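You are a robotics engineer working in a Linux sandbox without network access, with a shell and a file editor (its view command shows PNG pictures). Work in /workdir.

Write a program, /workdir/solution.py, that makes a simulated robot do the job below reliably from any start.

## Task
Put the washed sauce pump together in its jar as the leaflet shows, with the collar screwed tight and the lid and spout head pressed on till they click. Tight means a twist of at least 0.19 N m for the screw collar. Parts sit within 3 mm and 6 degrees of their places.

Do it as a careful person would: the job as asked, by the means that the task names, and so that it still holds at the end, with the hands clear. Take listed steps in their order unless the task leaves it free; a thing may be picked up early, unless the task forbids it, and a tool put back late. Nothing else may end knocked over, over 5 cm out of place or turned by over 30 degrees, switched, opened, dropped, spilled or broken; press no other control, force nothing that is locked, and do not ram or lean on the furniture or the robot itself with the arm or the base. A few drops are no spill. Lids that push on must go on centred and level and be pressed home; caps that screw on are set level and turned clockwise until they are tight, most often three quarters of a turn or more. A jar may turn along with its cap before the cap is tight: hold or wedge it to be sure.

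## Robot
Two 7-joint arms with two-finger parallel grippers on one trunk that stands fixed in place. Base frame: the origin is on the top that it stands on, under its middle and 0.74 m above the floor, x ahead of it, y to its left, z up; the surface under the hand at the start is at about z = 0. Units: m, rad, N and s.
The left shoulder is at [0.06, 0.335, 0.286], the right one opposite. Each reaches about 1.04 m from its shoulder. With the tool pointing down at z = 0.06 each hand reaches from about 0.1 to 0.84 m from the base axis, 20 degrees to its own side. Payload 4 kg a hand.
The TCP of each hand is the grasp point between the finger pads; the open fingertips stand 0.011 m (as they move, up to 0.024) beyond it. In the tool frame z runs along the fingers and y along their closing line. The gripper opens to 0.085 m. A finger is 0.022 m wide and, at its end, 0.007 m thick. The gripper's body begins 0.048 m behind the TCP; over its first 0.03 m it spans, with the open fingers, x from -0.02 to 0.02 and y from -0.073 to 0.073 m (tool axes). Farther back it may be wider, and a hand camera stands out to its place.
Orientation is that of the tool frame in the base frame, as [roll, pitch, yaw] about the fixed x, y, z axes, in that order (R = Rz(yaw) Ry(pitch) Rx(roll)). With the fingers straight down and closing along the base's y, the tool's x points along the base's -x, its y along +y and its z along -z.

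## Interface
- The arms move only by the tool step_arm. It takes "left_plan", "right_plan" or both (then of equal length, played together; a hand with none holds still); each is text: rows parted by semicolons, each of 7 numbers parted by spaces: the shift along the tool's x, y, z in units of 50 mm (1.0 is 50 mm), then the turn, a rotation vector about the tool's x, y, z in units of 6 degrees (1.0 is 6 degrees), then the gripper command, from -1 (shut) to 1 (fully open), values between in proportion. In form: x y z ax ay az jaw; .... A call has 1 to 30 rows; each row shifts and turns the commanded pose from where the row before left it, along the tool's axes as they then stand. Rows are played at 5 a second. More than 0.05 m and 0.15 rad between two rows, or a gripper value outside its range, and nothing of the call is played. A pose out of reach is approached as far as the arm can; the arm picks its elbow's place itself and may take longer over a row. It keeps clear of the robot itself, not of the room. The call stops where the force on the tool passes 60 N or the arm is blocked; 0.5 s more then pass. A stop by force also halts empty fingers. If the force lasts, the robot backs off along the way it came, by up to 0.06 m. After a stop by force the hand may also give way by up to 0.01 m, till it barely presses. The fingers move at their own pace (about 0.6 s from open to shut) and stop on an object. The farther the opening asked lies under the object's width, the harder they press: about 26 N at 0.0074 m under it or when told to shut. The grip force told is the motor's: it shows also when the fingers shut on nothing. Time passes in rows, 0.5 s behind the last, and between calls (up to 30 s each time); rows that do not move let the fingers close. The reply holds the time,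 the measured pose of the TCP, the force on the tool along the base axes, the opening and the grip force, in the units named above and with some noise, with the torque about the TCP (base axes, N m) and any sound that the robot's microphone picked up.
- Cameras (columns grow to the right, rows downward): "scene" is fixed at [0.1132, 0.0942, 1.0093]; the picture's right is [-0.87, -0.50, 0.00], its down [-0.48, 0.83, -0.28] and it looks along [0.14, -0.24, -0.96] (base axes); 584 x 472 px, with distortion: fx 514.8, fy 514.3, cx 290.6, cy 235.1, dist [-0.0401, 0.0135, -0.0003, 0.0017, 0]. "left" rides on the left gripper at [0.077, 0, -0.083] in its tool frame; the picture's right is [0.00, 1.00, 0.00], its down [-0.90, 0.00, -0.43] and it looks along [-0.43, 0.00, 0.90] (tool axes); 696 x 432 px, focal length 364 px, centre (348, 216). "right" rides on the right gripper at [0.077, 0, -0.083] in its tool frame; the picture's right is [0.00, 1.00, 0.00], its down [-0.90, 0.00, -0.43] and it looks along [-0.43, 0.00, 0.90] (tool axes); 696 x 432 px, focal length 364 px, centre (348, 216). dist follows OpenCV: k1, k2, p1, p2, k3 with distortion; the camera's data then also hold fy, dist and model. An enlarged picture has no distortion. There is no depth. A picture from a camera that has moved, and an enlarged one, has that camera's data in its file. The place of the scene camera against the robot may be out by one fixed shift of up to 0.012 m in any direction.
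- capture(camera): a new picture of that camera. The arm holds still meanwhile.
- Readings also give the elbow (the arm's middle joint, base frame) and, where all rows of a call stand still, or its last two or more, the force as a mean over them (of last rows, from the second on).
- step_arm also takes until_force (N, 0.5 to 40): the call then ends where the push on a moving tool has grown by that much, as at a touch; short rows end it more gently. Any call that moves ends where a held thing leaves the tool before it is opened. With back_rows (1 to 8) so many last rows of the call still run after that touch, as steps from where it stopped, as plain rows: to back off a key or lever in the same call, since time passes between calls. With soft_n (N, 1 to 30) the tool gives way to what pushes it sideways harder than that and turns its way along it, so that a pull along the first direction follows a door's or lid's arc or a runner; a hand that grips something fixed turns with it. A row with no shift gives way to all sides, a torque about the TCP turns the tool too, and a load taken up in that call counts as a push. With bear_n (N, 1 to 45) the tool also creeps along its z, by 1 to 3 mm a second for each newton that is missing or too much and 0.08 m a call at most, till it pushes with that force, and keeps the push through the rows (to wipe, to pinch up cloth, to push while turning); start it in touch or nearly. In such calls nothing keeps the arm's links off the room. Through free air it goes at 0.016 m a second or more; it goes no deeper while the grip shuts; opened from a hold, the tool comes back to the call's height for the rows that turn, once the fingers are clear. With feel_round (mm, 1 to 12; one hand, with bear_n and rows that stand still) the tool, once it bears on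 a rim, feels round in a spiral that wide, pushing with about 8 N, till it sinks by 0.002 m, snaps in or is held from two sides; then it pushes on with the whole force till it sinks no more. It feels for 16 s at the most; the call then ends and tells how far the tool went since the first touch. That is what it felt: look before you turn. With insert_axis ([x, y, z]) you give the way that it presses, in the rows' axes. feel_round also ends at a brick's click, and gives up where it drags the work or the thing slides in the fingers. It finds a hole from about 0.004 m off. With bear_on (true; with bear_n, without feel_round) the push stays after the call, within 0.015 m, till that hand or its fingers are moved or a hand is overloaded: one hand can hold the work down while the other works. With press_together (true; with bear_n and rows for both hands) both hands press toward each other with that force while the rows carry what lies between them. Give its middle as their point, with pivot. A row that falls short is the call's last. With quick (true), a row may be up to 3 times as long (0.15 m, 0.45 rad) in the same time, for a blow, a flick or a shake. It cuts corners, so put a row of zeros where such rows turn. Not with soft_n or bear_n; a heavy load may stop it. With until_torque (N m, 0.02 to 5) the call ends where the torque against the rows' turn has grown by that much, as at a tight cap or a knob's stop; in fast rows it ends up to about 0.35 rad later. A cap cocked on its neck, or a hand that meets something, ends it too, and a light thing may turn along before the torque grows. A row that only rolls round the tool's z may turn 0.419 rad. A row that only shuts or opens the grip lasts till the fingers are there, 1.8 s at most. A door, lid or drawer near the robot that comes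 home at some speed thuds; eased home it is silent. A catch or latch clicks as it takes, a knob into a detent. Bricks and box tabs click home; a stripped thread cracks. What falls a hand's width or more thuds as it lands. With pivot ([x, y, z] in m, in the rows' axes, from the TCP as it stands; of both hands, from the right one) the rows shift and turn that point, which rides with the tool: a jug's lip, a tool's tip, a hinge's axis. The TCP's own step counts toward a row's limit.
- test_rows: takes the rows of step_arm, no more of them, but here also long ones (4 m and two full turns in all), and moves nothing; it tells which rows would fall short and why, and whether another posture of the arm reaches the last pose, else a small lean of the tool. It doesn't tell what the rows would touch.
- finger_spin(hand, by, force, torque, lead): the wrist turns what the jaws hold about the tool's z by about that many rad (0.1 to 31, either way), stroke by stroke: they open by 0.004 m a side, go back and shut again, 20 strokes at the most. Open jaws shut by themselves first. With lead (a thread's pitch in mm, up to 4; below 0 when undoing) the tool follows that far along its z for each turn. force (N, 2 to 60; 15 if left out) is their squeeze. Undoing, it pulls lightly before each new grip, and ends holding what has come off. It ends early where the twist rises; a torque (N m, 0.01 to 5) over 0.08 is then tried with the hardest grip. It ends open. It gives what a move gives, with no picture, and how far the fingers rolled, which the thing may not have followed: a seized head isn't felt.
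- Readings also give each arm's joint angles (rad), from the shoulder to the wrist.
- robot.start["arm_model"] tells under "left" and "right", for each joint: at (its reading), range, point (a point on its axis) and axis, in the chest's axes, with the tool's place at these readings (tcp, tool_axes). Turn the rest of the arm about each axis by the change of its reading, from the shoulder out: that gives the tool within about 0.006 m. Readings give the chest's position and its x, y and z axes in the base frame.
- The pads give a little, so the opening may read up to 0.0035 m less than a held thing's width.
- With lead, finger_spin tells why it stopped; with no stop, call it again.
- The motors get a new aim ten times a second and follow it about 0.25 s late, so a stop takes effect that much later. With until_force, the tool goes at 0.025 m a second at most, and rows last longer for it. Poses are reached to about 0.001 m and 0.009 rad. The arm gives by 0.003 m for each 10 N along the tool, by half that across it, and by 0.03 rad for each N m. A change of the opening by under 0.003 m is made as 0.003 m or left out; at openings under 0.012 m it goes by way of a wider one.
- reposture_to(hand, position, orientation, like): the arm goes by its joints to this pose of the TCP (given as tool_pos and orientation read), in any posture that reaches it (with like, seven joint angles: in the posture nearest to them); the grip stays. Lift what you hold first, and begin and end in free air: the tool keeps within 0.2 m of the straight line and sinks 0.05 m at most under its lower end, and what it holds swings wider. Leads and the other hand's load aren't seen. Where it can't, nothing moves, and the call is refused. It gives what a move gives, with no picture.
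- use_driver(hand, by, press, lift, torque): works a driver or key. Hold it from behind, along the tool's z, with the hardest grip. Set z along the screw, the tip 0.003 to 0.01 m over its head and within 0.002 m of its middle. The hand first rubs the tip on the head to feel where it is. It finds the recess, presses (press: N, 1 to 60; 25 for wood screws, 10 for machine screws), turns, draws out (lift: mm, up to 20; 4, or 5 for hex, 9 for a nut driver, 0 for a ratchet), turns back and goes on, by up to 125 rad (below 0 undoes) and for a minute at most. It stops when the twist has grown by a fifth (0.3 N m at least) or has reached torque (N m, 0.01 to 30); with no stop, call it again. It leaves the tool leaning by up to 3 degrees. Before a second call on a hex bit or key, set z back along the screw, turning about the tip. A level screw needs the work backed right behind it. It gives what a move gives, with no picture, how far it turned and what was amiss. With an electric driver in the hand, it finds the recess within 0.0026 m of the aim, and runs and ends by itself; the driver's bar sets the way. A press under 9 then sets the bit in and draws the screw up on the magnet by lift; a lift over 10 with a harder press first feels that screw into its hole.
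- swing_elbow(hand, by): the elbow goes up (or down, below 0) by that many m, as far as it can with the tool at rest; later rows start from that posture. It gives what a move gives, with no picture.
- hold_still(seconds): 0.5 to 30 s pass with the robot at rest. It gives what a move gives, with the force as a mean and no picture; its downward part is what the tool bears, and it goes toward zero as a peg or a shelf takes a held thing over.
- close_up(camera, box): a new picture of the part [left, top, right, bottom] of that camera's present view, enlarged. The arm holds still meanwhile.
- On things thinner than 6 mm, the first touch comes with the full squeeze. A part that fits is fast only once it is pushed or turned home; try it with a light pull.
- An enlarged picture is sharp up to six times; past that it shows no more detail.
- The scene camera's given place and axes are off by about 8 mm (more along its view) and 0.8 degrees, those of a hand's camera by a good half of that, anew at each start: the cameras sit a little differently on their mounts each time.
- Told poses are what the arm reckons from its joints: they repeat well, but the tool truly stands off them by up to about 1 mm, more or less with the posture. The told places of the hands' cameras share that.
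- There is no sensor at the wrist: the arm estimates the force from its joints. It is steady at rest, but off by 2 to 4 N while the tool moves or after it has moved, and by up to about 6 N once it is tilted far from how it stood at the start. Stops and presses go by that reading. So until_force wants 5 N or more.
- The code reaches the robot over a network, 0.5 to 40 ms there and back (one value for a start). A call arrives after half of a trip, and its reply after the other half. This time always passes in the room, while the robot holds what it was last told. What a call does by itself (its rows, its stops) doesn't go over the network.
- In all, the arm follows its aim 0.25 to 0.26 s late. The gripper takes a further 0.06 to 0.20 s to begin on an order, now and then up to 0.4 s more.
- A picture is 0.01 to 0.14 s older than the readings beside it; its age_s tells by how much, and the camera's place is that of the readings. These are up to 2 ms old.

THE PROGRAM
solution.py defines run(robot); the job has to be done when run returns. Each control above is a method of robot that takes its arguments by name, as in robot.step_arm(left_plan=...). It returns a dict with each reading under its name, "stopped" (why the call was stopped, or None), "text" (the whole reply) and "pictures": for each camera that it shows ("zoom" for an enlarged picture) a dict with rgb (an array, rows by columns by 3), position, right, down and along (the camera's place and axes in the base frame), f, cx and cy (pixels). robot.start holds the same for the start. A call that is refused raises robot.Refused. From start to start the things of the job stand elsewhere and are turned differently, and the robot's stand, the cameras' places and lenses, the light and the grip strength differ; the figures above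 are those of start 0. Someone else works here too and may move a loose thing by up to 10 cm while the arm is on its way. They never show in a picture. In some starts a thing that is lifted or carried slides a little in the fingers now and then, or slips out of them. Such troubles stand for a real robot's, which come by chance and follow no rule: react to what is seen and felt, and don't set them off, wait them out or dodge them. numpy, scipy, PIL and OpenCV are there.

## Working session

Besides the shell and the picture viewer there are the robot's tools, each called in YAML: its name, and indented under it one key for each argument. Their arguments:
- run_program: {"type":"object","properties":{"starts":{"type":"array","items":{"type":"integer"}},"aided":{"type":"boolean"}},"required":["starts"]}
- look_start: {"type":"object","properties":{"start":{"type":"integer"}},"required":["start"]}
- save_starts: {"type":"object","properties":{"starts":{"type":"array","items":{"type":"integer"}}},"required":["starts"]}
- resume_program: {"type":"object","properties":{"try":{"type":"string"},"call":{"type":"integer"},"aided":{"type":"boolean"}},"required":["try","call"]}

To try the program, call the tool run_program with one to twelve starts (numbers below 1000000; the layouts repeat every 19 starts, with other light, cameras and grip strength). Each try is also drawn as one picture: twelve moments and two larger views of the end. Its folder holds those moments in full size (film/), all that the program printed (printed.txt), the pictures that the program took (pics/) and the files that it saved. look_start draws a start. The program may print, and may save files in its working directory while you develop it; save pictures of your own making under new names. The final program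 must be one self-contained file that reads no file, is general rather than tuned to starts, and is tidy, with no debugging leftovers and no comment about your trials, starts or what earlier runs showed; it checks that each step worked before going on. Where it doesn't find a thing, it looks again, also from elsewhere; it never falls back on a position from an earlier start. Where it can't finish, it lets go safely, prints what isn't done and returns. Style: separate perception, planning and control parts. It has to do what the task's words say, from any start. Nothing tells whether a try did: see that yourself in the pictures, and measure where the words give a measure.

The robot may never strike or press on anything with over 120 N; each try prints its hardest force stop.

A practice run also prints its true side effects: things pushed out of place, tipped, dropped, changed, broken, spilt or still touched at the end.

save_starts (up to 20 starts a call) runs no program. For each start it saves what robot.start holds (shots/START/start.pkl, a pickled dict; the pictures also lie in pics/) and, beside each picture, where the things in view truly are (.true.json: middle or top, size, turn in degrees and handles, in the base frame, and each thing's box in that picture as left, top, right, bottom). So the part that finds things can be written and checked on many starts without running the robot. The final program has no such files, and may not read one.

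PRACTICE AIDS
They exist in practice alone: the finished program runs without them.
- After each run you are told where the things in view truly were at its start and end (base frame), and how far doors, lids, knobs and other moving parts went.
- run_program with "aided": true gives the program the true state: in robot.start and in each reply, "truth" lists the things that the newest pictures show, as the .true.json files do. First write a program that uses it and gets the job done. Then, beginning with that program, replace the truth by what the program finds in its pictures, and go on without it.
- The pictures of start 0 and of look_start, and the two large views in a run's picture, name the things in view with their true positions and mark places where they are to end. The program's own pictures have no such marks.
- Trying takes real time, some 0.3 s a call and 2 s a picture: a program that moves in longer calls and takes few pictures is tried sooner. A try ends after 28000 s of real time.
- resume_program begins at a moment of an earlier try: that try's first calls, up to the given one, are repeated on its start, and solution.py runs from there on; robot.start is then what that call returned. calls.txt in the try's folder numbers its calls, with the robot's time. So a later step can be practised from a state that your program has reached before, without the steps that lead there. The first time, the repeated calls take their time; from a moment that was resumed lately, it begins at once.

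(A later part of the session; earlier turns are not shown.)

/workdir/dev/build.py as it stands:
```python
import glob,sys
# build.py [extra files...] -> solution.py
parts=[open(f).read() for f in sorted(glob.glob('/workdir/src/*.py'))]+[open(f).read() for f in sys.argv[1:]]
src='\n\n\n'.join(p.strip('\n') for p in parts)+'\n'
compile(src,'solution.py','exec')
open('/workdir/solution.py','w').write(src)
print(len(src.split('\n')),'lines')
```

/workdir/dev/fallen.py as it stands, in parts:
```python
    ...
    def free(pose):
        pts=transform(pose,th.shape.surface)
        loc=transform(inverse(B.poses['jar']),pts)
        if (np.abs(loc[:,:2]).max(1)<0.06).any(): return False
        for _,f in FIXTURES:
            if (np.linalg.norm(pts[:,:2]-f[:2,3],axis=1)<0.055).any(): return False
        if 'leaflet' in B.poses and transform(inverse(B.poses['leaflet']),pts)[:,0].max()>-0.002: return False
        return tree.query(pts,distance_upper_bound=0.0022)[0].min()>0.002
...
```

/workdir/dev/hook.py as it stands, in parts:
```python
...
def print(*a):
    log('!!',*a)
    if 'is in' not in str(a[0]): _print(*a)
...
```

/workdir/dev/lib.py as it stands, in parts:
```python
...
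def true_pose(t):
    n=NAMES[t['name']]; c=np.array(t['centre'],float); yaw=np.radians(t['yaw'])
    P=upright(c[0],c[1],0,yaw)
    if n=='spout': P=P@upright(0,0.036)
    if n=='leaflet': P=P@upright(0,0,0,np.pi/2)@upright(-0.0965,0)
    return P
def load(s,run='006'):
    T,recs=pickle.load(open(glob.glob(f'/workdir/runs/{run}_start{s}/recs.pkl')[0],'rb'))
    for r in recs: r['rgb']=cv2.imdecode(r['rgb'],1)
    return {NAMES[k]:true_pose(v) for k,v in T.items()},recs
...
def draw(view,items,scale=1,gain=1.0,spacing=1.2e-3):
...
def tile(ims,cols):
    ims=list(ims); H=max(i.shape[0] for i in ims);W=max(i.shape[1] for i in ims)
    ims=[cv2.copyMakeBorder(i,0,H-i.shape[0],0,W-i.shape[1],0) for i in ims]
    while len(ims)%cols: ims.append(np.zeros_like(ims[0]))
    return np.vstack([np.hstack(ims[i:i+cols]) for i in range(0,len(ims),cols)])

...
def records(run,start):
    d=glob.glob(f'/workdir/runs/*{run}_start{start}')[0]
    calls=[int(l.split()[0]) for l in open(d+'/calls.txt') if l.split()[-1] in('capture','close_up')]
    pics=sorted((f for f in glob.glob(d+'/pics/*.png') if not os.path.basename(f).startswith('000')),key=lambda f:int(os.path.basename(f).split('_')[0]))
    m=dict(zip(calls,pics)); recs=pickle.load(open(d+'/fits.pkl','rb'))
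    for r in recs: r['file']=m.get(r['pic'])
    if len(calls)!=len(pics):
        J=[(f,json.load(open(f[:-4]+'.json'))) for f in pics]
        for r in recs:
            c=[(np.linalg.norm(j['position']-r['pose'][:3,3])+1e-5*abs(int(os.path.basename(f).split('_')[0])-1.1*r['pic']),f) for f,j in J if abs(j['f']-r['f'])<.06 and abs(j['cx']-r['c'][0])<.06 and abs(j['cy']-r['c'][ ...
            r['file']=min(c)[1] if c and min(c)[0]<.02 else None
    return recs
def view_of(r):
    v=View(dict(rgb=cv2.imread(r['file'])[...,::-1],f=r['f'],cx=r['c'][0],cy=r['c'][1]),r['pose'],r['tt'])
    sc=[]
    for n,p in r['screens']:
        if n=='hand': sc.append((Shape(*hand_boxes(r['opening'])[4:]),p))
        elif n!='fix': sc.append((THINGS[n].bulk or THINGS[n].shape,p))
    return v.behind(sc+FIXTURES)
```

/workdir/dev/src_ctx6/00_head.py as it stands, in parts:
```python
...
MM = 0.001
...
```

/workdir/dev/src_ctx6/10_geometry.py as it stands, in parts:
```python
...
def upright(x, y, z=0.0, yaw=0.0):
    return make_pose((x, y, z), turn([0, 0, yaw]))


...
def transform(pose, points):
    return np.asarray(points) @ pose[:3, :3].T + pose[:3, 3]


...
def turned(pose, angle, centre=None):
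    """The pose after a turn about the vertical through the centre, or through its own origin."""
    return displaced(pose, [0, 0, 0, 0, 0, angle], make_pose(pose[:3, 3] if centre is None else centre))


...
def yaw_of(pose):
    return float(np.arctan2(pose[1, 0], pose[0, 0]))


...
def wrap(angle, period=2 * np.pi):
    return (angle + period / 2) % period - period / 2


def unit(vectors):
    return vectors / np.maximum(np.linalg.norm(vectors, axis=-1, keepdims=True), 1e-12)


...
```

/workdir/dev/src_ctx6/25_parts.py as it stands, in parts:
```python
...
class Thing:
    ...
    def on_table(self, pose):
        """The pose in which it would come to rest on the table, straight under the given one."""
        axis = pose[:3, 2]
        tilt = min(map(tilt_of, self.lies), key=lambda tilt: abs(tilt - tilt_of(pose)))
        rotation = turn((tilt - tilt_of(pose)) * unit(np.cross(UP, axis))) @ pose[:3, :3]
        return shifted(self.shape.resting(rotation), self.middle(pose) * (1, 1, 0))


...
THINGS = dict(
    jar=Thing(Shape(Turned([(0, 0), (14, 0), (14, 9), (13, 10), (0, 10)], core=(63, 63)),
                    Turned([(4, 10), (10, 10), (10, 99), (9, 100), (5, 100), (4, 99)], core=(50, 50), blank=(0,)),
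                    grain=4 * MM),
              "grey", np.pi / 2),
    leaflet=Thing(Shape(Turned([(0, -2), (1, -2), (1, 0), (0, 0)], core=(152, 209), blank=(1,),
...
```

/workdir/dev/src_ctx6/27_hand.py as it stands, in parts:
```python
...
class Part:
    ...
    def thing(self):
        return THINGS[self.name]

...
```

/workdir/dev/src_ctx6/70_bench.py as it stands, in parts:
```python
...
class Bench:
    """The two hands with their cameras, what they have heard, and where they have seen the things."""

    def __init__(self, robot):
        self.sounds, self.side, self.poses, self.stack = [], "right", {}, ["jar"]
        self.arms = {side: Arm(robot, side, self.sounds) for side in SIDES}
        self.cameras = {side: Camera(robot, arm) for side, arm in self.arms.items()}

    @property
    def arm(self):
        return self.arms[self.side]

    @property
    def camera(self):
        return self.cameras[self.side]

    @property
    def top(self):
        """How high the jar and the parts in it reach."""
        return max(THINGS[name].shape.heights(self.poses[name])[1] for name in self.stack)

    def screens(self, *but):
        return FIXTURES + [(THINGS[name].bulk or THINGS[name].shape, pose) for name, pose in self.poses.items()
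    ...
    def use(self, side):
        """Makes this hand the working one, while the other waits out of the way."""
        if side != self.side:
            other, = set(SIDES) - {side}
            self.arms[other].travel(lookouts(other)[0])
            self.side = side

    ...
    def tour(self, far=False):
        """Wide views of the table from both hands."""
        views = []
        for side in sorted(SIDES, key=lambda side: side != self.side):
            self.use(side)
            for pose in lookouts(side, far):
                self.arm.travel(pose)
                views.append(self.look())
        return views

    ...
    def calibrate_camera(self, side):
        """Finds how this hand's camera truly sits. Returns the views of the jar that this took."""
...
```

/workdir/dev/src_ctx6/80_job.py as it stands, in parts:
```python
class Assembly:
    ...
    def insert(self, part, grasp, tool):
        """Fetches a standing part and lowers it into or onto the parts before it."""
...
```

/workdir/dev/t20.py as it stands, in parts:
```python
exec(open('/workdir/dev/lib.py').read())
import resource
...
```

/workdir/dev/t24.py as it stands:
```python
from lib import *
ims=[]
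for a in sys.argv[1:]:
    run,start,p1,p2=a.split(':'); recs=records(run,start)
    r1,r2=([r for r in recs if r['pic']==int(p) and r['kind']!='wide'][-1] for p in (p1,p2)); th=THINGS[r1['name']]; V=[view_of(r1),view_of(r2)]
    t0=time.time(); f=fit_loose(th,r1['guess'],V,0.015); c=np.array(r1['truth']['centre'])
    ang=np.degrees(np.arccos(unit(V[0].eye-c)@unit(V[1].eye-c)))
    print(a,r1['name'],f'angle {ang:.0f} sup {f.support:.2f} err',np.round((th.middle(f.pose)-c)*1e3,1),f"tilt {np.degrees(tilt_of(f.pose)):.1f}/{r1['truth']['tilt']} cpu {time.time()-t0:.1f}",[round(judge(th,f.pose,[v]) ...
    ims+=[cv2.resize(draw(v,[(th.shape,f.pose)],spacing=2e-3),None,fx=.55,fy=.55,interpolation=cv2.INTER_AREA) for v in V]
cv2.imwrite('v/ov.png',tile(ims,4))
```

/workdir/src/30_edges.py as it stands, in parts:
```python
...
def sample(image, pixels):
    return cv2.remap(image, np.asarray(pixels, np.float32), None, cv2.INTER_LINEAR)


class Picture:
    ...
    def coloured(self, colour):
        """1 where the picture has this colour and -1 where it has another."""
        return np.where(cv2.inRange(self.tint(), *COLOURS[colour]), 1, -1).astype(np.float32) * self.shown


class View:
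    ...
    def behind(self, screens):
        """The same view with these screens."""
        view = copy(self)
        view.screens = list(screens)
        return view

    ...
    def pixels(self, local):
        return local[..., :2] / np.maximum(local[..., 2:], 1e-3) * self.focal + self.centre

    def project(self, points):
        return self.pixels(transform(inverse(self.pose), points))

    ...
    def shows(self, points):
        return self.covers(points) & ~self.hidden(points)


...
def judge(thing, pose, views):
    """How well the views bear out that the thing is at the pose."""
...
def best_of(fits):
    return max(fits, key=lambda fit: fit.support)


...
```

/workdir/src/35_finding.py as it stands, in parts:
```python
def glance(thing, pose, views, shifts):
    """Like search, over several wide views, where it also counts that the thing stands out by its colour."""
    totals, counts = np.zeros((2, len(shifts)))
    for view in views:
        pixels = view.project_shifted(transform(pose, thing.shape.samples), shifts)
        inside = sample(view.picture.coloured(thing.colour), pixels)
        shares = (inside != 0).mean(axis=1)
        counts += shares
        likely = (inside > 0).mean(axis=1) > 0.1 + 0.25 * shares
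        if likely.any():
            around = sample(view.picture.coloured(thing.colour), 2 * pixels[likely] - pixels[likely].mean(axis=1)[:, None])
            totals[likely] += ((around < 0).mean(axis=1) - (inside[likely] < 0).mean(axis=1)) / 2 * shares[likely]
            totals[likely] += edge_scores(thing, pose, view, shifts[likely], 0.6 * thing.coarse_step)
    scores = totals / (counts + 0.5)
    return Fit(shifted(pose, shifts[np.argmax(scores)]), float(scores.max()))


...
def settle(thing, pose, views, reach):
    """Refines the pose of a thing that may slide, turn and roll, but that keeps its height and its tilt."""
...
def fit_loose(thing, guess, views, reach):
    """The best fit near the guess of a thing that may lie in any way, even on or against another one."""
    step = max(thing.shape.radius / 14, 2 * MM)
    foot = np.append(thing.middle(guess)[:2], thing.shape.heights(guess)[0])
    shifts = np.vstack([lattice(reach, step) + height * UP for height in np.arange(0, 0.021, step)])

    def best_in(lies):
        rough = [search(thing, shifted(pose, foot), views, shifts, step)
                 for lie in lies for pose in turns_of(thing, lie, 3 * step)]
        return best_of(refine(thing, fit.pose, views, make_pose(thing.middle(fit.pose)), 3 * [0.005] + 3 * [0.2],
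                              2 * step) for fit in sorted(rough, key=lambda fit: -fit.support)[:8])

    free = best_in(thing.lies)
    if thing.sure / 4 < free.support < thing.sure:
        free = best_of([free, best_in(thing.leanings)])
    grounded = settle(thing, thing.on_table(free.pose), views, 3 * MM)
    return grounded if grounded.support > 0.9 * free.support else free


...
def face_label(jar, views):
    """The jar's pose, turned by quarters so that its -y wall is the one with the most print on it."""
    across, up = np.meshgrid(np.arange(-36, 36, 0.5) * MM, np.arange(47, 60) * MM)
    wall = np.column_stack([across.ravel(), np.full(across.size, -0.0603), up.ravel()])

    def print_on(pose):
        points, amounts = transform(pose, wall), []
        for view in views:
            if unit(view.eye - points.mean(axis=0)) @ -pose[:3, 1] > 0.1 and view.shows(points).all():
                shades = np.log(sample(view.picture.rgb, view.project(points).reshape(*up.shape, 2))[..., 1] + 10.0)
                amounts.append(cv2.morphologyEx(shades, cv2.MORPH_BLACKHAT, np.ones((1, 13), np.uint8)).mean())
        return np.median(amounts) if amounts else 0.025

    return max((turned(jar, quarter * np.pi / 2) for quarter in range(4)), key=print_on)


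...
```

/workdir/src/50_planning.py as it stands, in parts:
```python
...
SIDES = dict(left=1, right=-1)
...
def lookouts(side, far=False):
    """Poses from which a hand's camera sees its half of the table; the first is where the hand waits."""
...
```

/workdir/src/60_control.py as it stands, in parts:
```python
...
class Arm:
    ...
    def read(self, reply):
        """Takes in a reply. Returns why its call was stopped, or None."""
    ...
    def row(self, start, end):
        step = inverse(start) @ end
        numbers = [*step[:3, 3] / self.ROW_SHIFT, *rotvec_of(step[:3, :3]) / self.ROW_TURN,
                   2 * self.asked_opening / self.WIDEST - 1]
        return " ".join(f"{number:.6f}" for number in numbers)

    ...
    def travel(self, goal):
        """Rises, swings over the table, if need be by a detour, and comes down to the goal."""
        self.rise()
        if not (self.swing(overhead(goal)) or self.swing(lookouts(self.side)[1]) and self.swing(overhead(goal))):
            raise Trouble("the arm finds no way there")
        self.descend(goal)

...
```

View /workdir/v/ov.png

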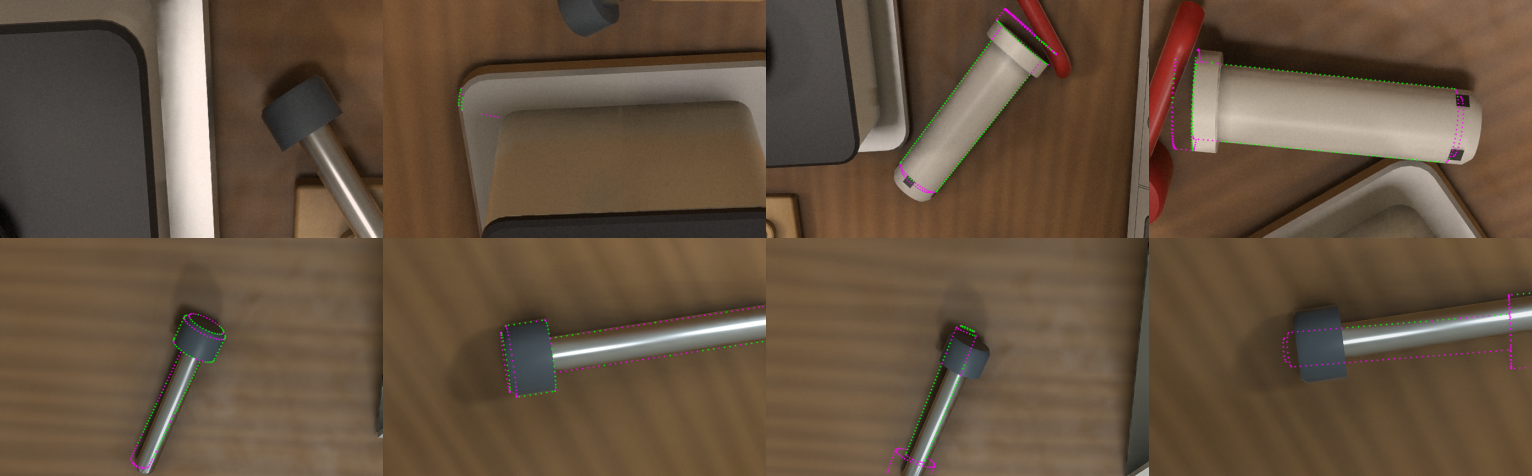

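```bash
cd /workdir && python3 - <<'E'
def sub(f,a,b,n=1):
    s=open(f).read(); assert s.count(a)>=1,(f,a); open(f,'w').write(s.replace(a,b))
sub('src/35_finding.py',"    grounded = settle(thing, thing.on_table(free.pose), views, 3 * MM)\n","""    grounded = best_of(settle(thing, thing.on_table(free.pose @ upright(0, 0, slide)), views, 3 * MM)
                       for slide in (0, -8 * MM, 8 * MM))
""")
E
export OMP_NUM_THREADS=1; python3 dev/t24.py 024:34:200:203; grep face_label runs/*/log.txt | sed 's/runs.//; s/.log.txt: *F face_label//' | awk '{d=($3-$5+540)%360-180; printf "%s:%s ", $1, (d*d<25?"ok":"BAD" d)} END{print ""}'; cat > dev/t27.py <<'E'
from lib import *
ims=[]
for a in sys.argv[1:]:
    run,start=a.split(':'); recs=records(run,start)
    cal=[r for r in recs if r['kind']=='calib']; wide=[r for r in recs if r['kind']=='wide' and r['pic']>cal[-1]['pic']][:8]
    n=sum(1 for r in cal if np.allclose(r['extra'],cal[-1]['extra']))
    T={k:true_pose(v) for k,v in wide[-1]['extra'].items()}; jar=cal[-1]['fit'][0]; jar=turned(jar,np.round(wrap(yaw_of(T['jar'])-yaw_of(jar))/(np.pi/2))*np.pi/2)
    sc=[(THINGS[k].bulk or THINGS[k].shape,p) for k,p in T.items() if k!='jar']
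    views=[view_of(r) for r in cal[-n:]+wide if r['file']]; views=[v.behind(v.screens+sc) for v in views]
    across, up = np.meshgrid(np.arange(-36, 36, 0.5) * MM, np.arange(47, 60) * MM)
    wall = np.column_stack([across.ravel(), np.full(across.size, -0.0603), up.ravel()])
    A,U=np.meshgrid(np.arange(-60,60,.5)*MM,np.arange(95,10,-.5)*MM); W=np.column_stack([A.ravel(),np.full(A.size,-.0603),U.ravel()])
    out=[]
    for q in range(4):
        pose=turned(jar,q*np.pi/2); points=transform(pose,wall); am=[]; row=[]
        for view in views:
            c=unit(view.eye - points.mean(axis=0)) @ -pose[:3, 1]
            if c>0.1 and view.shows(points).all():
                shades = np.log(sample(view.picture.rgb, view.project(points).reshape(*up.shape, 2))[..., 1] + 10.0)
                am.append((round(c,2),round(float(cv2.morphologyEx(shades, cv2.MORPH_BLACKHAT, np.ones((1, 13), np.uint8)).mean()),3)))
                im=sample(view.picture.rgb,view.project(transform(pose,W)).reshape(*A.shape,2))[...,::-1].copy(); cv2.putText(im,f'{start} q{q} {am[-1]}',(2,14),0,.45,(0,255,255)); row.append(im)
        out.append(am); row=row[:6]; ims+=row+[np.zeros((170,240,3),np.uint8)]*(6-len(row))
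    print(a,*out,sep='\n   ')
cv2.imwrite('v/ov.png',tile(ims[:24],6))
E
python3 dev/t27.py 024:39 024:37 024:34 024:31 024:36 024:41
```

```text
024:34:200:203 barrel angle 35 sup 0.68 err [-0.   0.5  0.3] tilt 87.5/87 cpu 10.0 [0.73, 0.62]
016_start30:ok 016_start31:ok 017_start30:ok 017_start31:ok 017_start32:ok 018_start30:ok 018_start31:ok 018_start32:ok 020_start30:ok 020_start31:ok 020_start33:ok 020_start37:ok 020_start38:ok 020_start39:BAD179.9 020_start41:ok 021_start31:ok 021_start34:ok 021_start35:ok 021_start36:ok 021_start37:ok 021_start39:BAD179.7 021_start40:ok 021_start41:ok 024_start31:ok 024_start34:ok 024_start36:ok 024_start37:ok 024_start39:BAD179.8 024_start41:ok 
024:39
   [(np.float64(0.26), 0.093), (np.float64(0.15), 0.007), (np.float64(0.11), 0.013)]
   [(np.float64(0.26), 0.019), (np.float64(0.71), 0.005), (np.float64(0.4), 0.007)]
   [(np.float64(0.26), 0.021)]
   [(np.float64(0.26), 0.016), (np.float64(0.74), 0.009), (np.float64(0.5), 0.011), (np.float64(0.12), 0.011)]
024:37
   [(np.float64(0.26), 0.124), (np.float64(0.76), 0.143), (np.float64(0.5), 0.148), (np.float64(0.11), 0.045)]
   [(np.float64(0.27), 0.008)]
   [(np.float64(0.26), 0.006), (np.float64(0.69), 0.004), (np.float64(0.39), 0.006)]
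   [(np.float64(0.27), 0.006), (np.float64(0.19), 0.002), (np.float64(0.2), 0.004), (np.float64(0.19), 0.005), (np.float64(0.16), 0.005)]
024:34
   [(np.float64(0.31), 0.15), (np.float64(0.7), 0.111), (np.float64(0.38), 0.11)]
   [(np.float64(0.31), 0.015)]
   [(np.float64(0.31), 0.018), (np.float64(0.55), 0.009), (np.float64(0.16), 0.017)]
   [(np.float64(0.31), 0.017)]
024:31
   [(np.float64(0.31), 0.159), (np.float64(0.79), 0.109), (np.float64(0.59), 0.117), (np.float64(0.25), 0.094), (np.float64(0.3), 0.086)]
   []
   [(np.float64(0.64), 0.003), (np.float64(0.28), 0.005)]
   [(np.float64(0.31), 0.006), (np.float64(0.13), 0.003), (np.float64(0.33), 0.004), (np.float64(0.15), 0.002), (np.float64(0.17), 0.002), (np.float64(0.39), 0.003)]
024:36
   [(np.float64(0.33), 0.173), (np.float64(0.11), 0.123), (np.float64(0.59), 0.098), (np.float64(0.22), 0.081)]
   [(np.float64(0.33), 0.015), (np.float64(0.11), 0.004), (np.float64(0.24), 0.004), (np.float64(0.12), 0.004)]
   [(np.float64(0.33), 0.006), (np.float64(0.11), 0.006), (np.float64(0.56), 0.004), (np.float64(0.28), 0.005), (np.float64(0.22), 0.004)]
   [(np.float64(0.32), 0.005), (np.float64(0.11), 0.008), (np.float64(0.12), 0.003)]
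024:41
   [(np.float64(0.29), 0.003)]
   [(np.float64(0.29), 0.005), (np.float64(0.71), 0.003), (np.float64(0.41), 0.006)]
   [(np.float64(0.3), 0.005)]
   [(np.float64(0.29), 0.005), (np.float64(0.76), 0.008), (np.float64(0.51), 0.011)]
```

View /workdir/v/ov.png

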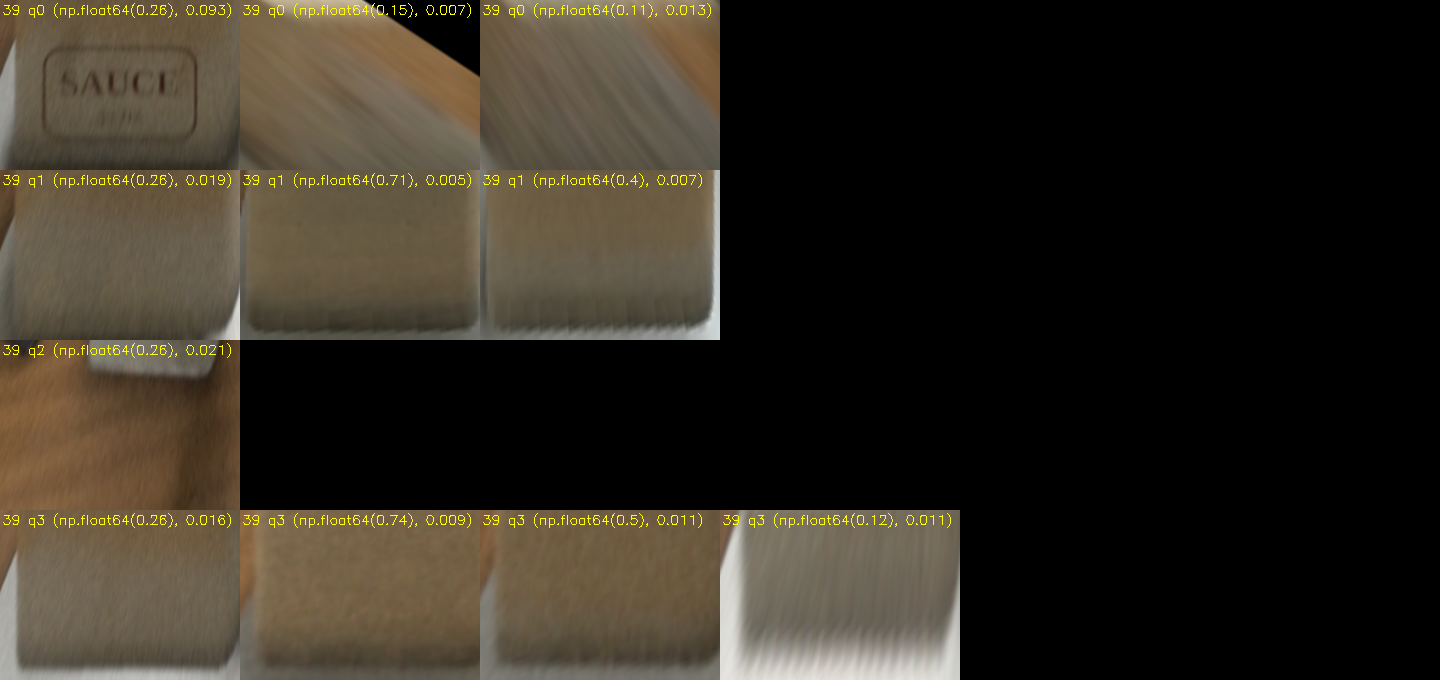

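```bash
cd /workdir && python3 - <<'E'
def sub(f,a,b,n=1):
    s=open(f).read(); assert s.count(a)>=1,(f,a); open(f,'w').write(s.replace(a,b))
sub('dev/lib.py',"+1e-5*abs(int(os.path.basename(f).split('_')[0])-1.1*r['pic'])","+1e-5*abs(int(os.path.basename(f).split('_')[0])-1.1*r['pic'])+np.linalg.norm(j['right']-r['pose'][:3,0])/10")
E
export OMP_NUM_THREADS=1;python3 dev/t27.py 024:41; grep face_label runs/024_start41/log.txt;  ls runs/024_start41/pics/*.png | wc -l; grep -c "capture\|close_up" runs/024_start41/calls.txt;  cat /tmp/a0.txt /tmp/a1.txt
```

```text
024:41
   [(np.float64(0.29), 0.003)]
   [(np.float64(0.29), 0.005), (np.float64(0.71), 0.003), (np.float64(0.41), 0.006)]
   [(np.float64(0.3), 0.005)]
   [(np.float64(0.29), 0.005), (np.float64(0.76), 0.008), (np.float64(0.51), 0.011)]
   F face_label yaw -93.5 true -94.0 cpu 0.1
116
113
```

View /workdir/v/ov.png

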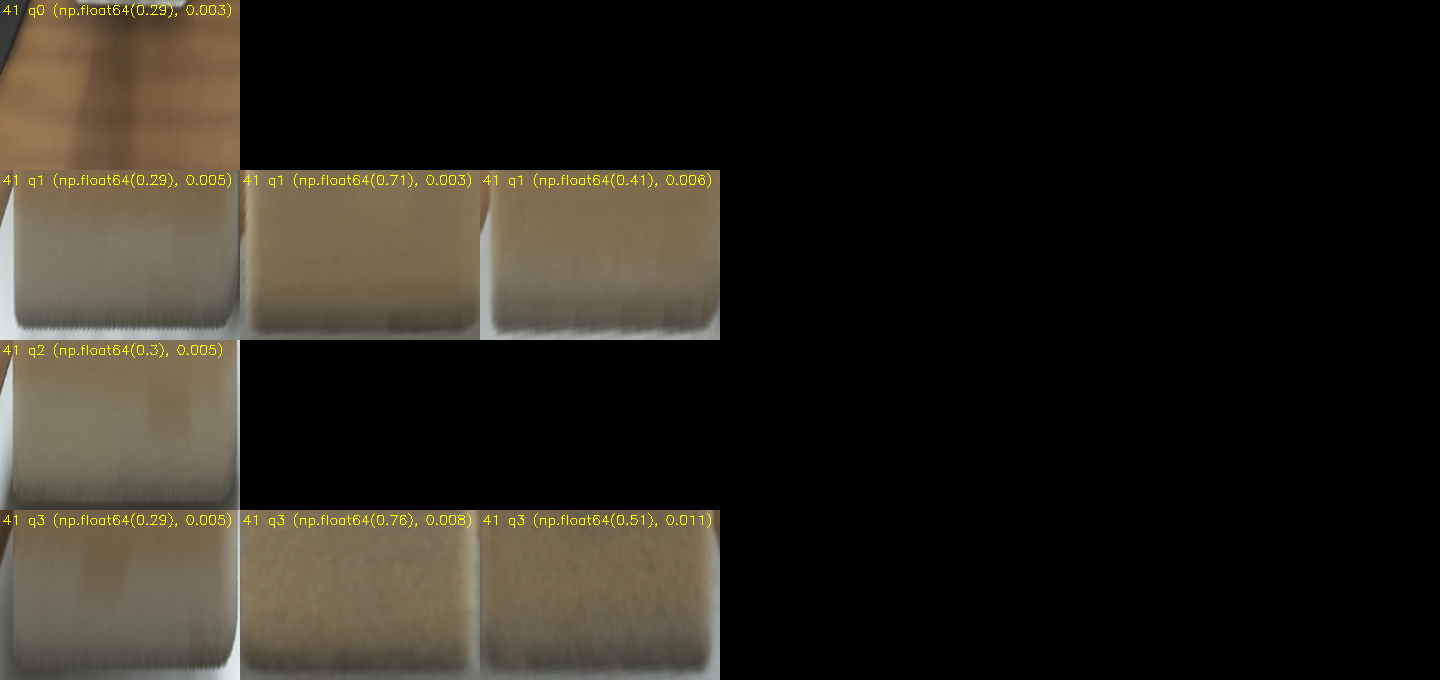

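```bash
cd /workdir && export OMP_NUM_THREADS=1; python3 - <<'E'
import sys; sys.path.insert(0,'dev')
from lib import *
recs=records('024',41); cal=[r for r in recs if r['kind']=='calib']; ims=[]
for r in cal:
    v=view_of(r); j=json.load(open(r['file'][:-4]+'.json'))
    print(r['pic'],os.path.basename(r['file']),v.eye,np.array(j['position']),round(judge(THINGS['jar'],r['fit'][0],[v]).support,2))
    ims.append(cv2.resize(draw(v,[(THINGS['jar'].shape,r['fit'][0])],spacing=2e-3),None,fx=.5,fy=.5,interpolation=cv2.INTER_AREA))
cv2.imwrite('v/ov.png',tile(ims,4))
E
```

```text
13 017_zoom.png [0.0998 0.0215 0.3989] [0.0984 0.0207 0.4033] 0.68
16 021_zoom.png [ 0.2213 -0.1895  0.3989] [ 0.222  -0.1931  0.4033] 0.65
19 025_zoom.png [ 0.4377 -0.0635  0.3989] [ 0.4413 -0.0651  0.4032] 0.71
22 029_zoom.png [0.3144 0.147  0.3991] [0.3159 0.1483 0.4035] 0.67
27 035_zoom.png [0.2883 0.0501 0.2493] [0.2898 0.0513 0.2535] 0.76
33 042_zoom.png [ 0.3408 -0.04    0.2494] [ 0.3443 -0.0417  0.2537] 0.72
39 050_zoom.png [ 0.2483 -0.0932  0.2492] [ 0.2489 -0.0969  0.2535] 0.76
45 058_zoom.png [ 0.1964 -0.0031  0.2492] [ 0.1951 -0.0039  0.2536] 0.81
51 067_right.png [ 0.0957 -0.0522  0.4073] [ 0.0933 -0.0549  0.4032] 0.07
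54 071_zoom.png [0.2339 0.1502 0.4074] [0.2297 0.1516 0.4034] 0.72
57 074_zoom.png [0.4402 0.0089 0.4069] [0.4406 0.0123 0.4028] 0.75
60 078_zoom.png [ 0.3009 -0.1932  0.4073] [ 0.3032 -0.1944  0.4033] 0.66
65 083_zoom.png [ 0.2807 -0.0952  0.2566] [ 0.2829 -0.0962  0.253 ] 0.78
71 091_zoom.png [ 0.342  -0.0098  0.2571] [ 0.3427 -0.0062  0.2532] 0.68
77 098_zoom.png [0.255  0.0526 0.2569] [0.2506 0.0541 0.2531] 0.77
83 105_zoom.png [ 0.1938 -0.0327  0.2577] [ 0.1913 -0.0356  0.2538] 0.8
```

View /workdir/v/ov.png

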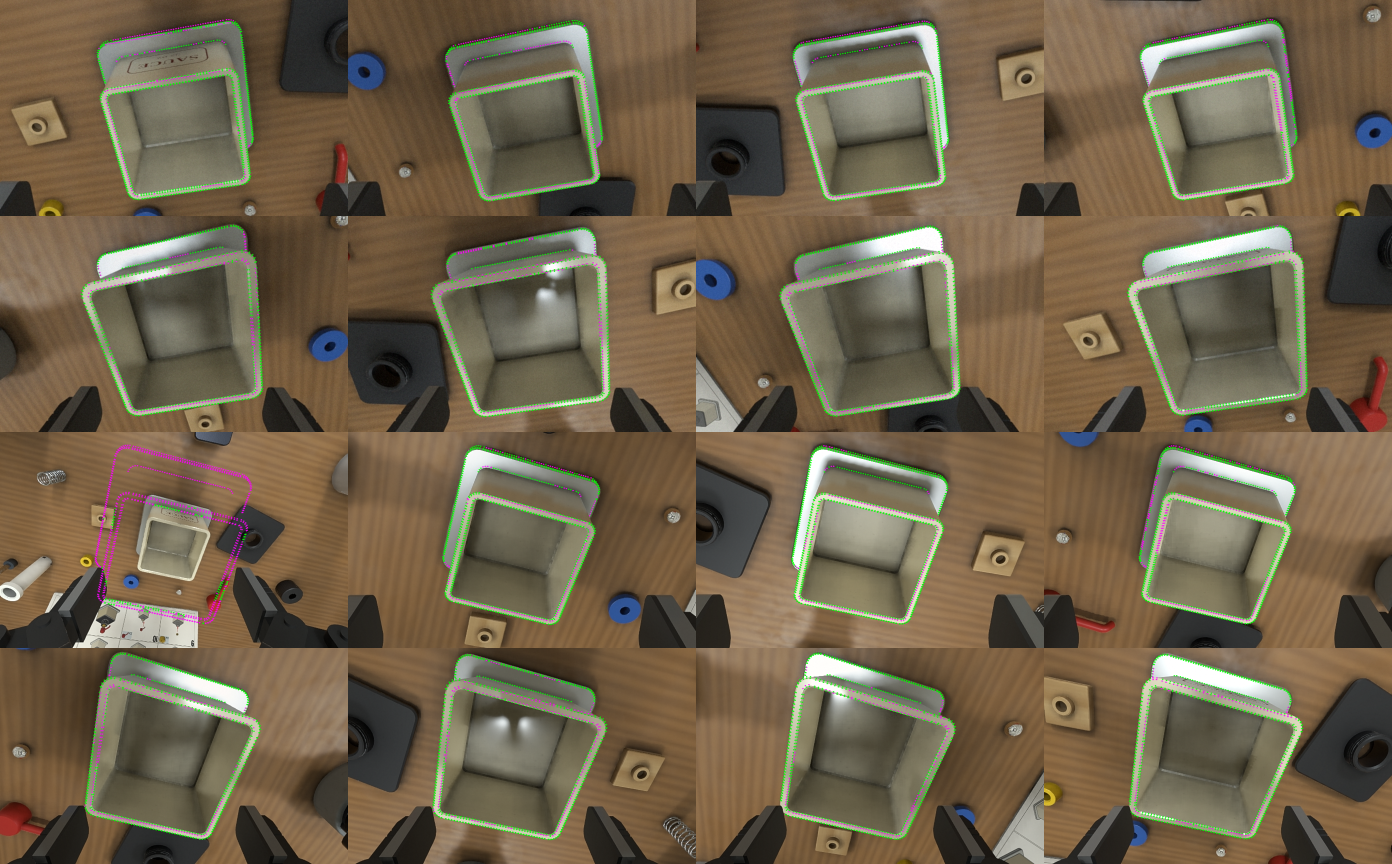

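```bash
cd /workdir && python3 - <<'E'
def sub(f,a,b,n=1):
    s=open(f).read(); assert s.count(a)>=1,(f,a); open(f,'w').write(s.replace(a,b))
f='src/35_finding.py'
sub(f,'''        points, amounts = transform(pose, wall), []
        for view in views:
            if unit(view.eye - points.mean(axis=0)) @ -pose[:3, 1] > 0.1 and view.shows(points).all():
''','''        points, amounts, weights = transform(pose, wall), [0.025], [1e-4]
        for view in views:
            squareness = unit(view.eye - points.mean(axis=0)) @ -pose[:3, 1]
            if squareness > 0.1 and view.shows(points).all():
''')
sub(f,'''        return np.median(amounts) if amounts else 0.025
''','''                weights.append(min(squareness, 0.3) ** 4)
        return np.average(amounts, weights=weights)
''')
sub(f,'''    """The jar's pose, turned by quarters so that its -y wall is the one with the most print on it."""''',
'''    """The jar's pose, turned by quarters so that its -y wall is the one with the most print on it.

    Grazing views count for little, and a wall that none shows ranks between a blank and a printed one.
    """''')
f='src/70_bench.py'
sub(f,'''        for side in sorted(SIDES, key=lambda side: side != self.side):
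            jar_views = self.calibrate_camera(side)
''','''        jar_views = [view for side in self.sides for view in self.calibrate_camera(side)]
''')
sub(f,'''        for side in sorted(SIDES, key=lambda side: side != self.side):
            self.use(side)
''','''        for side in self.sides:
            self.use(side)
''')
sub(f,'''    @property
    def top(self):''','''    @property
    def sides(self):
        """Both hands, the working one first."""
        return sorted(SIDES, key=lambda side: side != self.side)

    @property
    def top(self):''')
sub(f,'''            other, = set(SIDES) - {side}
            self.arms[other].travel(lookouts(other)[0])
''','''            self.arm.travel(lookouts(self.side)[0])
''')
f='src/35_finding.py'
sub(f,'''        inside = sample(view.picture.coloured(thing.colour), pixels)
''','''        coloured = view.picture.coloured(thing.colour)
        inside = sample(coloured, pixels)
''')
sub(f,"around = sample(view.picture.coloured(thing.colour), 2 * pixels[likely]","around = sample(coloured, 2 * pixels[likely]")
E
sleep 240; cat /tmp/a0.txt /tmp/a1.txt; awk 'length>120{print FILENAME": "FNR}' src/*.py
```

```text
lid {'I': 5} 1.9 2.6
barrel {'RI': 17, 'SRI': 6} 7.8 17.3
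ball {'I': 14, 'NNI': 1} 4.1 22.8
spring {'RI': 14, 'SRI': 5} 7.6 23.9
plunger {'RI': 14, 'SRI': 5} 6.8 11.7
collar {'RI': 7, 'RRI': 2, 'RSRI': 1, 'SRI': 1} 8.2 19.0
spout {'SRI': 3, 'RRI': 5, 'RI': 1, 'RSRI': 1} 11.3 15.4
bush {'SRI': 2, 'RI': 3, 'RRI': 3} 6.8 10.4
ring {'RI': 7, 'SRI': 1} 5.2 11.8
barrel {'RI': 20, 'SRI': 4} 7.2 15.2
spring {'RI': 18, 'SRI': 1} 6.3 12.6
plunger {'SRI': 6, 'RI': 13} 7.4 17.8
bush {'RI': 2, 'SRI': 2, 'RRI': 3, 'RSRI': 1} 8.0 13.3
ring {'RI': 6, 'SRI': 2} 5.9 8.3
lid {'I': 5} 1.4 2.2
ball {'I': 14} 2.4 11.5
collar {'RRI': 5, 'RSRI': 2, 'RI': 3, 'SRI': 1} 10.0 17.9
spout {'RSRI': 3, 'RRI': 3, 'RI': 3, 'SRI': 1} 11.6 21.6
```

```bash
cd /workdir && python3 dev/build.py dev/spy.py dev/hook.py dev/drop.py
```

```text
2092 lines
```

run_program:
  starts: [37,39,40,43,44,45,46,47]
  aided: true

```text
start 37: the program ran to its end; ended at 1693 s after 817 calls; force stops 0; side effects: none; picture: runs/027_start37/film.png
truly, at the start (base frame, m): sauce jar middle [0.194, -0.018, 0.05], turned 175.0 degrees; pump barrel middle [0.331, -0.27, 0.061], turned -170.0 degrees; valve ball middle [0.352, -0.45, 0.009], turned -37.0 degrees; pump spring middle [0.408, -0.294, 0.029], turned 11.0 degrees; pump plunger middle [0.289, -0.176, 0.048], turned 52.0 degrees; guide bush middle [0.148, -0.275, 0.009], turned -27.0 degrees; portion ring middle [0.266, -0.3, 0.008], turned 130.0 degrees; jar lid middle [0.401, -0.091, 0.017], turned -175.0 degrees; screw collar middle [0.25, 0.176, 0.018], turned -154.0 degrees; spout head middle [0.382, 0.057, 0.016], turned 47.0 degrees; leaflet middle [0.592, -0.079, 0.133], turned -89.0 degrees; ball rest middle [0.259, -0.235, 0.01], turned -90.0 degrees
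truly, at the end (base frame, m): sauce jar middle [0.194, -0.018, 0.05], turned 175.0 degrees; portion ring middle [0.194, -0.016, 0.158], turned 125.0 degrees; jar lid middle [0.194, -0.018, 0.109], turned 175.0 degrees; screw collar middle [0.194, -0.018, 0.132], turned -148.0 degrees; spout head middle [0.197, 0.019, 0.196], turned 175.0 degrees; ball rest middle [0.258, -0.236, 0.01], turned -90.0 degrees
barrel: test drop
plunger: test drop
bush: test drop
ring: test drop
spout: test drop

start 39: the program ran to its end; ended at 1566 s after 737 calls; force stops 0; side effects: none; picture: runs/027_start39/film.png
truly, at the start (base frame, m): sauce jar middle [0.277, 0.047, 0.05], turned 79.0 degrees; pump barrel middle [0.333, -0.242, 0.061], turned -131.0 degrees; valve ball middle [0.544, -0.025, 0.009], turned -121.0 degrees; pump spring middle [0.45, -0.048, 0.029], turned -52.0 degrees; pump plunger middle [0.504, -0.132, 0.048], turned 45.0 degrees; guide bush middle [0.434, -0.154, 0.009], turned 100.0 degrees; jar lid middle [0.306, 0.237, 0.017], turned 160.0 degrees; screw collar middle [0.477, 0.02, 0.018], turned 110.0 degrees; spout head middle [0.482, 0.333, 0.016], turned -177.0 degrees; leaflet middle [0.675, 0.035, 0.133], turned -89.0 degrees; ball rest middle [0.309, -0.135, 0.01], turned -90.0 degrees
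truly, at the end (base frame, m): sauce jar middle [0.277, 0.047, 0.05], turned 79.0 degrees; portion ring middle [0.278, 0.046, 0.158], turned 177.0 degrees; jar lid middle [0.277, 0.047, 0.109], turned 169.0 degrees; screw collar middle [0.277, 0.047, 0.132], turned 107.0 degrees; spout head middle [0.313, 0.039, 0.196], turned 79.0 degrees
lid: test drop
ball: test drop
spring: test drop
plunger: test drop

start 40: the program ran to its end; ended at 2211 s after 837 calls; force stops 0; side effects: none; picture: runs/027_start40/film.png
truly, at the start (base frame, m): sauce jar middle [0.368, 0.01, 0.05], turned 172.0 degrees; pump barrel middle [0.377, 0.154, 0.061], turned -26.0 degrees; valve ball middle [0.414, -0.35, 0.009], turned 172.0 degrees; pump spring middle [0.186, -0.04, 0.029], turned 101.0 degrees; pump plunger middle [0.516, -0.112, 0.048], turned 108.0 degrees; guide bush middle [0.381, -0.146, 0.009], turned 136.0 degrees; portion ring middle [0.331, -0.381, 0.008], turned 178.0 degrees; jar lid middle [0.188, 0.2, 0.017], turned -117.0 degrees; screw collar middle [0.361, 0.281, 0.018], turned -106.0 degrees; spout head middle [0.296, 0.43, 0.016], turned 149.0 degrees; leaflet middle [0.67, 0.066, 0.133], turned -94.0 degrees; ball rest middle [0.309, -0.135, 0.01], turned -90.0 degrees
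truly, at the end (base frame, m): sauce jar middle [0.368, 0.01, 0.05], turned 172.0 degrees; pump barrel middle [0.242, 0.65, 0.019], turned 157.0 degrees; valve ball middle [0.414, -0.35, 0.009], turned 172.0 degrees; pump plunger middle [0.516, -0.112, 0.048], turned 108.0 degrees; guide bush middle [0.381, -0.146, 0.009], turned 136.0 degrees; portion ring middle [0.331, -0.381, 0.008], turned 178.0 degrees; jar lid middle [0.368, 0.01, 0.11], turned 172.0 degrees; screw collar middle [0.361, 0.281, 0.018], turned -106.0 degrees; spout head middle [0.296, 0.43, 0.016], turned 149.0 degrees
barrel: test drop
barrel: neither hand can take it where it lies
barrel: neither hand can take it where it lies
barrel: neither hand can take it where it lies
barrel: neither hand can take it where it lies
barrel: neither hand can take it where it lies
barrel: neither hand can take it where it lies
barrel: neither hand can take it where it lies
barrel: neither hand can take it where it lies
barrel: neither hand can take it where it lies
barrel: neither hand can take it where it lies
barrel: neither hand can take it where it lies
barrel: neither hand can take it where it lies
barrel: neither hand can take it where it lies
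barrel: neither hand can take it where it lies
barrel: neither hand can take it where it lies
Stopped: the barrel would not go in. Not put in: barrel, ball, spring, plunger, bush, collar, ring, spout.

start 43: the program ran to its end; ended at 2033 s after 952 calls; force stops 0; side effects: none; picture: runs/027_start43/film.png
truly, at the start (base frame, m): sauce jar middle [0.332, 0.124, 0.05], turned -13.0 degrees; pump barrel middle [0.331, -0.139, 0.061], turned 112.0 degrees; valve ball middle [0.45, -0.239, 0.009], turned 40.0 degrees; pump spring middle [0.425, -0.159, 0.029], turned 99.0 degrees; pump plunger middle [0.18, -0.231, 0.048], turned 165.0 degrees; guide bush middle [0.172, -0.111, 0.009], turned -38.0 degrees; portion ring middle [0.478, -0.032, 0.008], turned -111.0 degrees; jar lid middle [0.339, 0.335, 0.017], turned -101.0 degrees; screw collar middle [0.483, 0.326, 0.018], turned -43.0 degrees; spout head middle [0.162, 0.226, 0.016], turned -173.0 degrees; ball rest middle [0.309, -0.035, 0.01], turned -90.0 degrees; leaflet middle [0.656, 0.098, 0.133], turned -88.0 degrees
truly, at the end (base frame, m): sauce jar middle [0.332, 0.124, 0.05], turned -13.0 degrees; pump plunger middle [0.332, 0.124, 0.146], turned 166.0 degrees; portion ring middle [0.332, 0.124, 0.158], turned 30.0 degrees; jar lid middle [0.332, 0.124, 0.109], turned -102.0 degrees; screw collar middle [0.332, 0.124, 0.132], turned -69.0 degrees; spout head middle [0.324, 0.089, 0.196], turned -13.0 degrees
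barrel: test drop
ball: test drop
spring: test drop
spring: stopped in row 9 (right hand): the held thing left the tool; the commanded pose is now the measured one
plunger: test drop
plunger: stopped in row 4 (right hand): the held thing left the tool; the commanded pose is now the measured one
bush: stopped in row 17 (left hand): the held thing left the tool; the commanded pose is now the measured one
bush: stopped in row 21 (left hand): the held thing left the tool; the commanded pose is now the measured one
collar: test drop
ring: test drop
spout: test drop

start 44: the program ran to its end; ended at 979 s after 359 calls; force stops 0; side effects: none; picture: runs/027_start44/film.png
truly, at the start (base frame, m): sauce jar middle [0.221, 0.073, 0.05], turned -6.0 degrees; pump barrel middle [0.396, -0.321, 0.061], turned -28.0 degrees; valve ball middle [0.399, -0.071, 0.009], turned 8.0 degrees; pump spring middle [0.465, -0.177, 0.029], turned -58.0 degrees; pump plunger middle [0.352, -0.064, 0.048], turned -80.0 degrees; guide bush middle [0.345, -0.135, 0.009], turned -80.0 degrees; portion ring middle [0.482, -0.052, 0.008], turned 156.0 degrees; jar lid middle [0.301, 0.242, 0.017], turned 177.0 degrees; screw collar middle [0.473, 0.224, 0.018], turned -179.0 degrees; spout head middle [0.391, 0.099, 0.016], turned -38.0 degrees; leaflet middle [0.638, 0.055, 0.133], turned -90.0 degrees; ball rest middle [0.259, -0.085, 0.01], turned -90.0 degrees
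truly, at the end (base frame, m): sauce jar middle [0.221, 0.073, 0.05], turned -6.0 degrees; pump barrel middle [0.396, -0.321, 0.061], turned -28.0 degrees; valve ball middle [0.399, -0.071, 0.009], turned 8.0 degrees; pump spring middle [0.465, -0.177, 0.029], turned -58.0 degrees; pump plunger middle [0.352, -0.064, 0.048], turned -80.0 degrees; guide bush middle [0.345, -0.135, 0.009], turned -80.0 degrees; portion ring middle [0.482, -0.052, 0.008], turned 156.0 degrees; jar lid middle [0.241, 0.17, 0.06], turned -178.0 degrees; screw collar middle [0.473, 0.224, 0.018], turned -179.0 degrees; spout head middle [0.391, 0.099, 0.016], turned -38.0 degrees
lid: it is no longer where it was seen
lid: test drop
Stopped: the lid is nowhere to be seen. Not put in: lid, barrel, ball, spring, plunger, bush, collar, ring, spout.

start 45: the program ran to its end; ended at 2059 s after 908 calls; force stops 0; side effects: none; picture: runs/027_start45/film.png
truly, at the start (base frame, m): sauce jar middle [0.299, -0.049, 0.05], turned -101.0 degrees; pump barrel middle [0.434, -0.183, 0.061], turned 80.0 degrees; valve ball middle [0.229, -0.302, 0.009], turned -110.0 degrees; pump spring middle [0.152, 0.062, 0.029], turned -114.0 degrees; pump plunger middle [0.157, -0.131, 0.048], turned -173.0 degrees; guide bush middle [0.325, -0.334, 0.009], turned -25.0 degrees; portion ring middle [0.407, -0.298, 0.008], turned 130.0 degrees; jar lid middle [0.24, 0.162, 0.017], turned 176.0 degrees; screw collar middle [0.449, -0.03, 0.018], turned -127.0 degrees; spout head middle [0.397, 0.23, 0.016], turned 118.0 degrees; leaflet middle [0.628, 0.006, 0.133], turned -91.0 degrees; ball rest middle [0.259, -0.185, 0.01], turned -90.0 degrees
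truly, at the end (base frame, m): sauce jar middle [0.299, -0.049, 0.05], turned -101.0 degrees; portion ring middle [0.299, -0.049, 0.158], turned 161.0 degrees; jar lid middle [0.299, -0.049, 0.109], turned 170.0 degrees; screw collar middle [0.299, -0.049, 0.132], turned -128.0 degrees; spout head middle [0.264, -0.044, 0.196], turned -100.0 degrees
lid: it is no longer where it was seen
barrel: test drop
spring: test drop
plunger: test drop

start 46: the program ran to its end; ended at 1923 s after 897 calls; force stops 0; side effects: none; picture: runs/027_start46/film.png
truly, at the start (base frame, m): sauce jar middle [0.282, -0.002, 0.05], turned 83.0 degrees; pump barrel middle [0.436, -0.042, 0.061], turned -120.0 degrees; valve ball middle [0.289, -0.427, 0.009], turned 63.0 degrees; pump spring middle [0.295, -0.272, 0.029], turned 148.0 degrees; pump plunger middle [0.422, -0.211, 0.048], turned -95.0 degrees; guide bush middle [0.348, -0.326, 0.009], turned -176.0 degrees; portion ring middle [0.264, -0.407, 0.008], turned 144.0 degrees; jar lid middle [0.226, 0.219, 0.017], turned -126.0 degrees; screw collar middle [0.195, 0.371, 0.018], turned 125.0 degrees; spout head middle [0.433, 0.358, 0.016], turned 68.0 degrees; leaflet middle [0.682, -0.039, 0.133], turned -89.0 degrees; ball rest middle [0.309, -0.135, 0.01], turned -90.0 degrees
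truly, at the end (base frame, m): sauce jar middle [0.282, -0.002, 0.05], turned 83.0 degrees; pump plunger middle [0.282, -0.002, 0.146], turned -47.0 degrees; portion ring middle [0.282, -0.003, 0.158], turned -120.0 degrees; jar lid middle [0.282, -0.002, 0.109], turned -97.0 degrees; screw collar middle [0.282, -0.002, 0.132], turned 98.0 degrees; spout head middle [0.318, -0.007, 0.196], turned 83.0 degrees
lid: test drop
barrel: test drop
spring: test drop
spring: stopped in row 5 (right hand): the held thing left the tool; the commanded pose is now the measured one
plunger: test drop
ring: test drop
ring: stopped in row 10 (right hand): the held thing left the tool; the commanded pose is now the measured one
spout: test drop

start 47: the program ran to its end; ended at 2850 s after 1197 calls; force stops 0; side effects: none; picture: runs/027_start47/film.png
truly, at the start (base frame, m): sauce jar middle [0.385, 0.001, 0.05], turned 169.0 degrees; pump barrel middle [0.353, -0.241, 0.061], turned 26.0 degrees; valve ball middle [0.331, -0.374, 0.009], turned 11.0 degrees; pump spring middle [0.211, 0.016, 0.029], turned 122.0 degrees; pump plunger middle [0.092, -0.217, 0.048], turned -110.0 degrees; guide bush middle [0.251, -0.333, 0.009], turned -127.0 degrees; portion ring middle [0.142, 0.007, 0.008], turned -94.0 degrees; jar lid middle [0.189, 0.147, 0.017], turned 14.0 degrees; screw collar middle [0.387, 0.265, 0.018], turned 0.0 degrees; spout head middle [0.485, 0.375, 0.016], turned -119.0 degrees; leaflet middle [0.622, 0.04, 0.133], turned -88.0 degrees; ball rest middle [0.259, -0.135, 0.01], turned -90.0 degrees
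truly, at the end (base frame, m): sauce jar middle [0.385, 0.0, 0.05], turned 169.0 degrees; portion ring middle [0.386, 0.0, 0.158], turned -64.0 degrees; jar lid middle [0.385, 0.0, 0.109], turned -11.0 degrees; screw collar middle [0.385, 0.0, 0.132], turned -32.0 degrees; spout head middle [0.392, 0.036, 0.195], turned 169.0 degrees
barrel: test drop
plunger: it is out of reach
plunger: it is out of reach
plunger: it is out of reach
plunger: it is out of reach
plunger: it is out of reach
plunger: test drop
collar: test drop
spout: test drop
```

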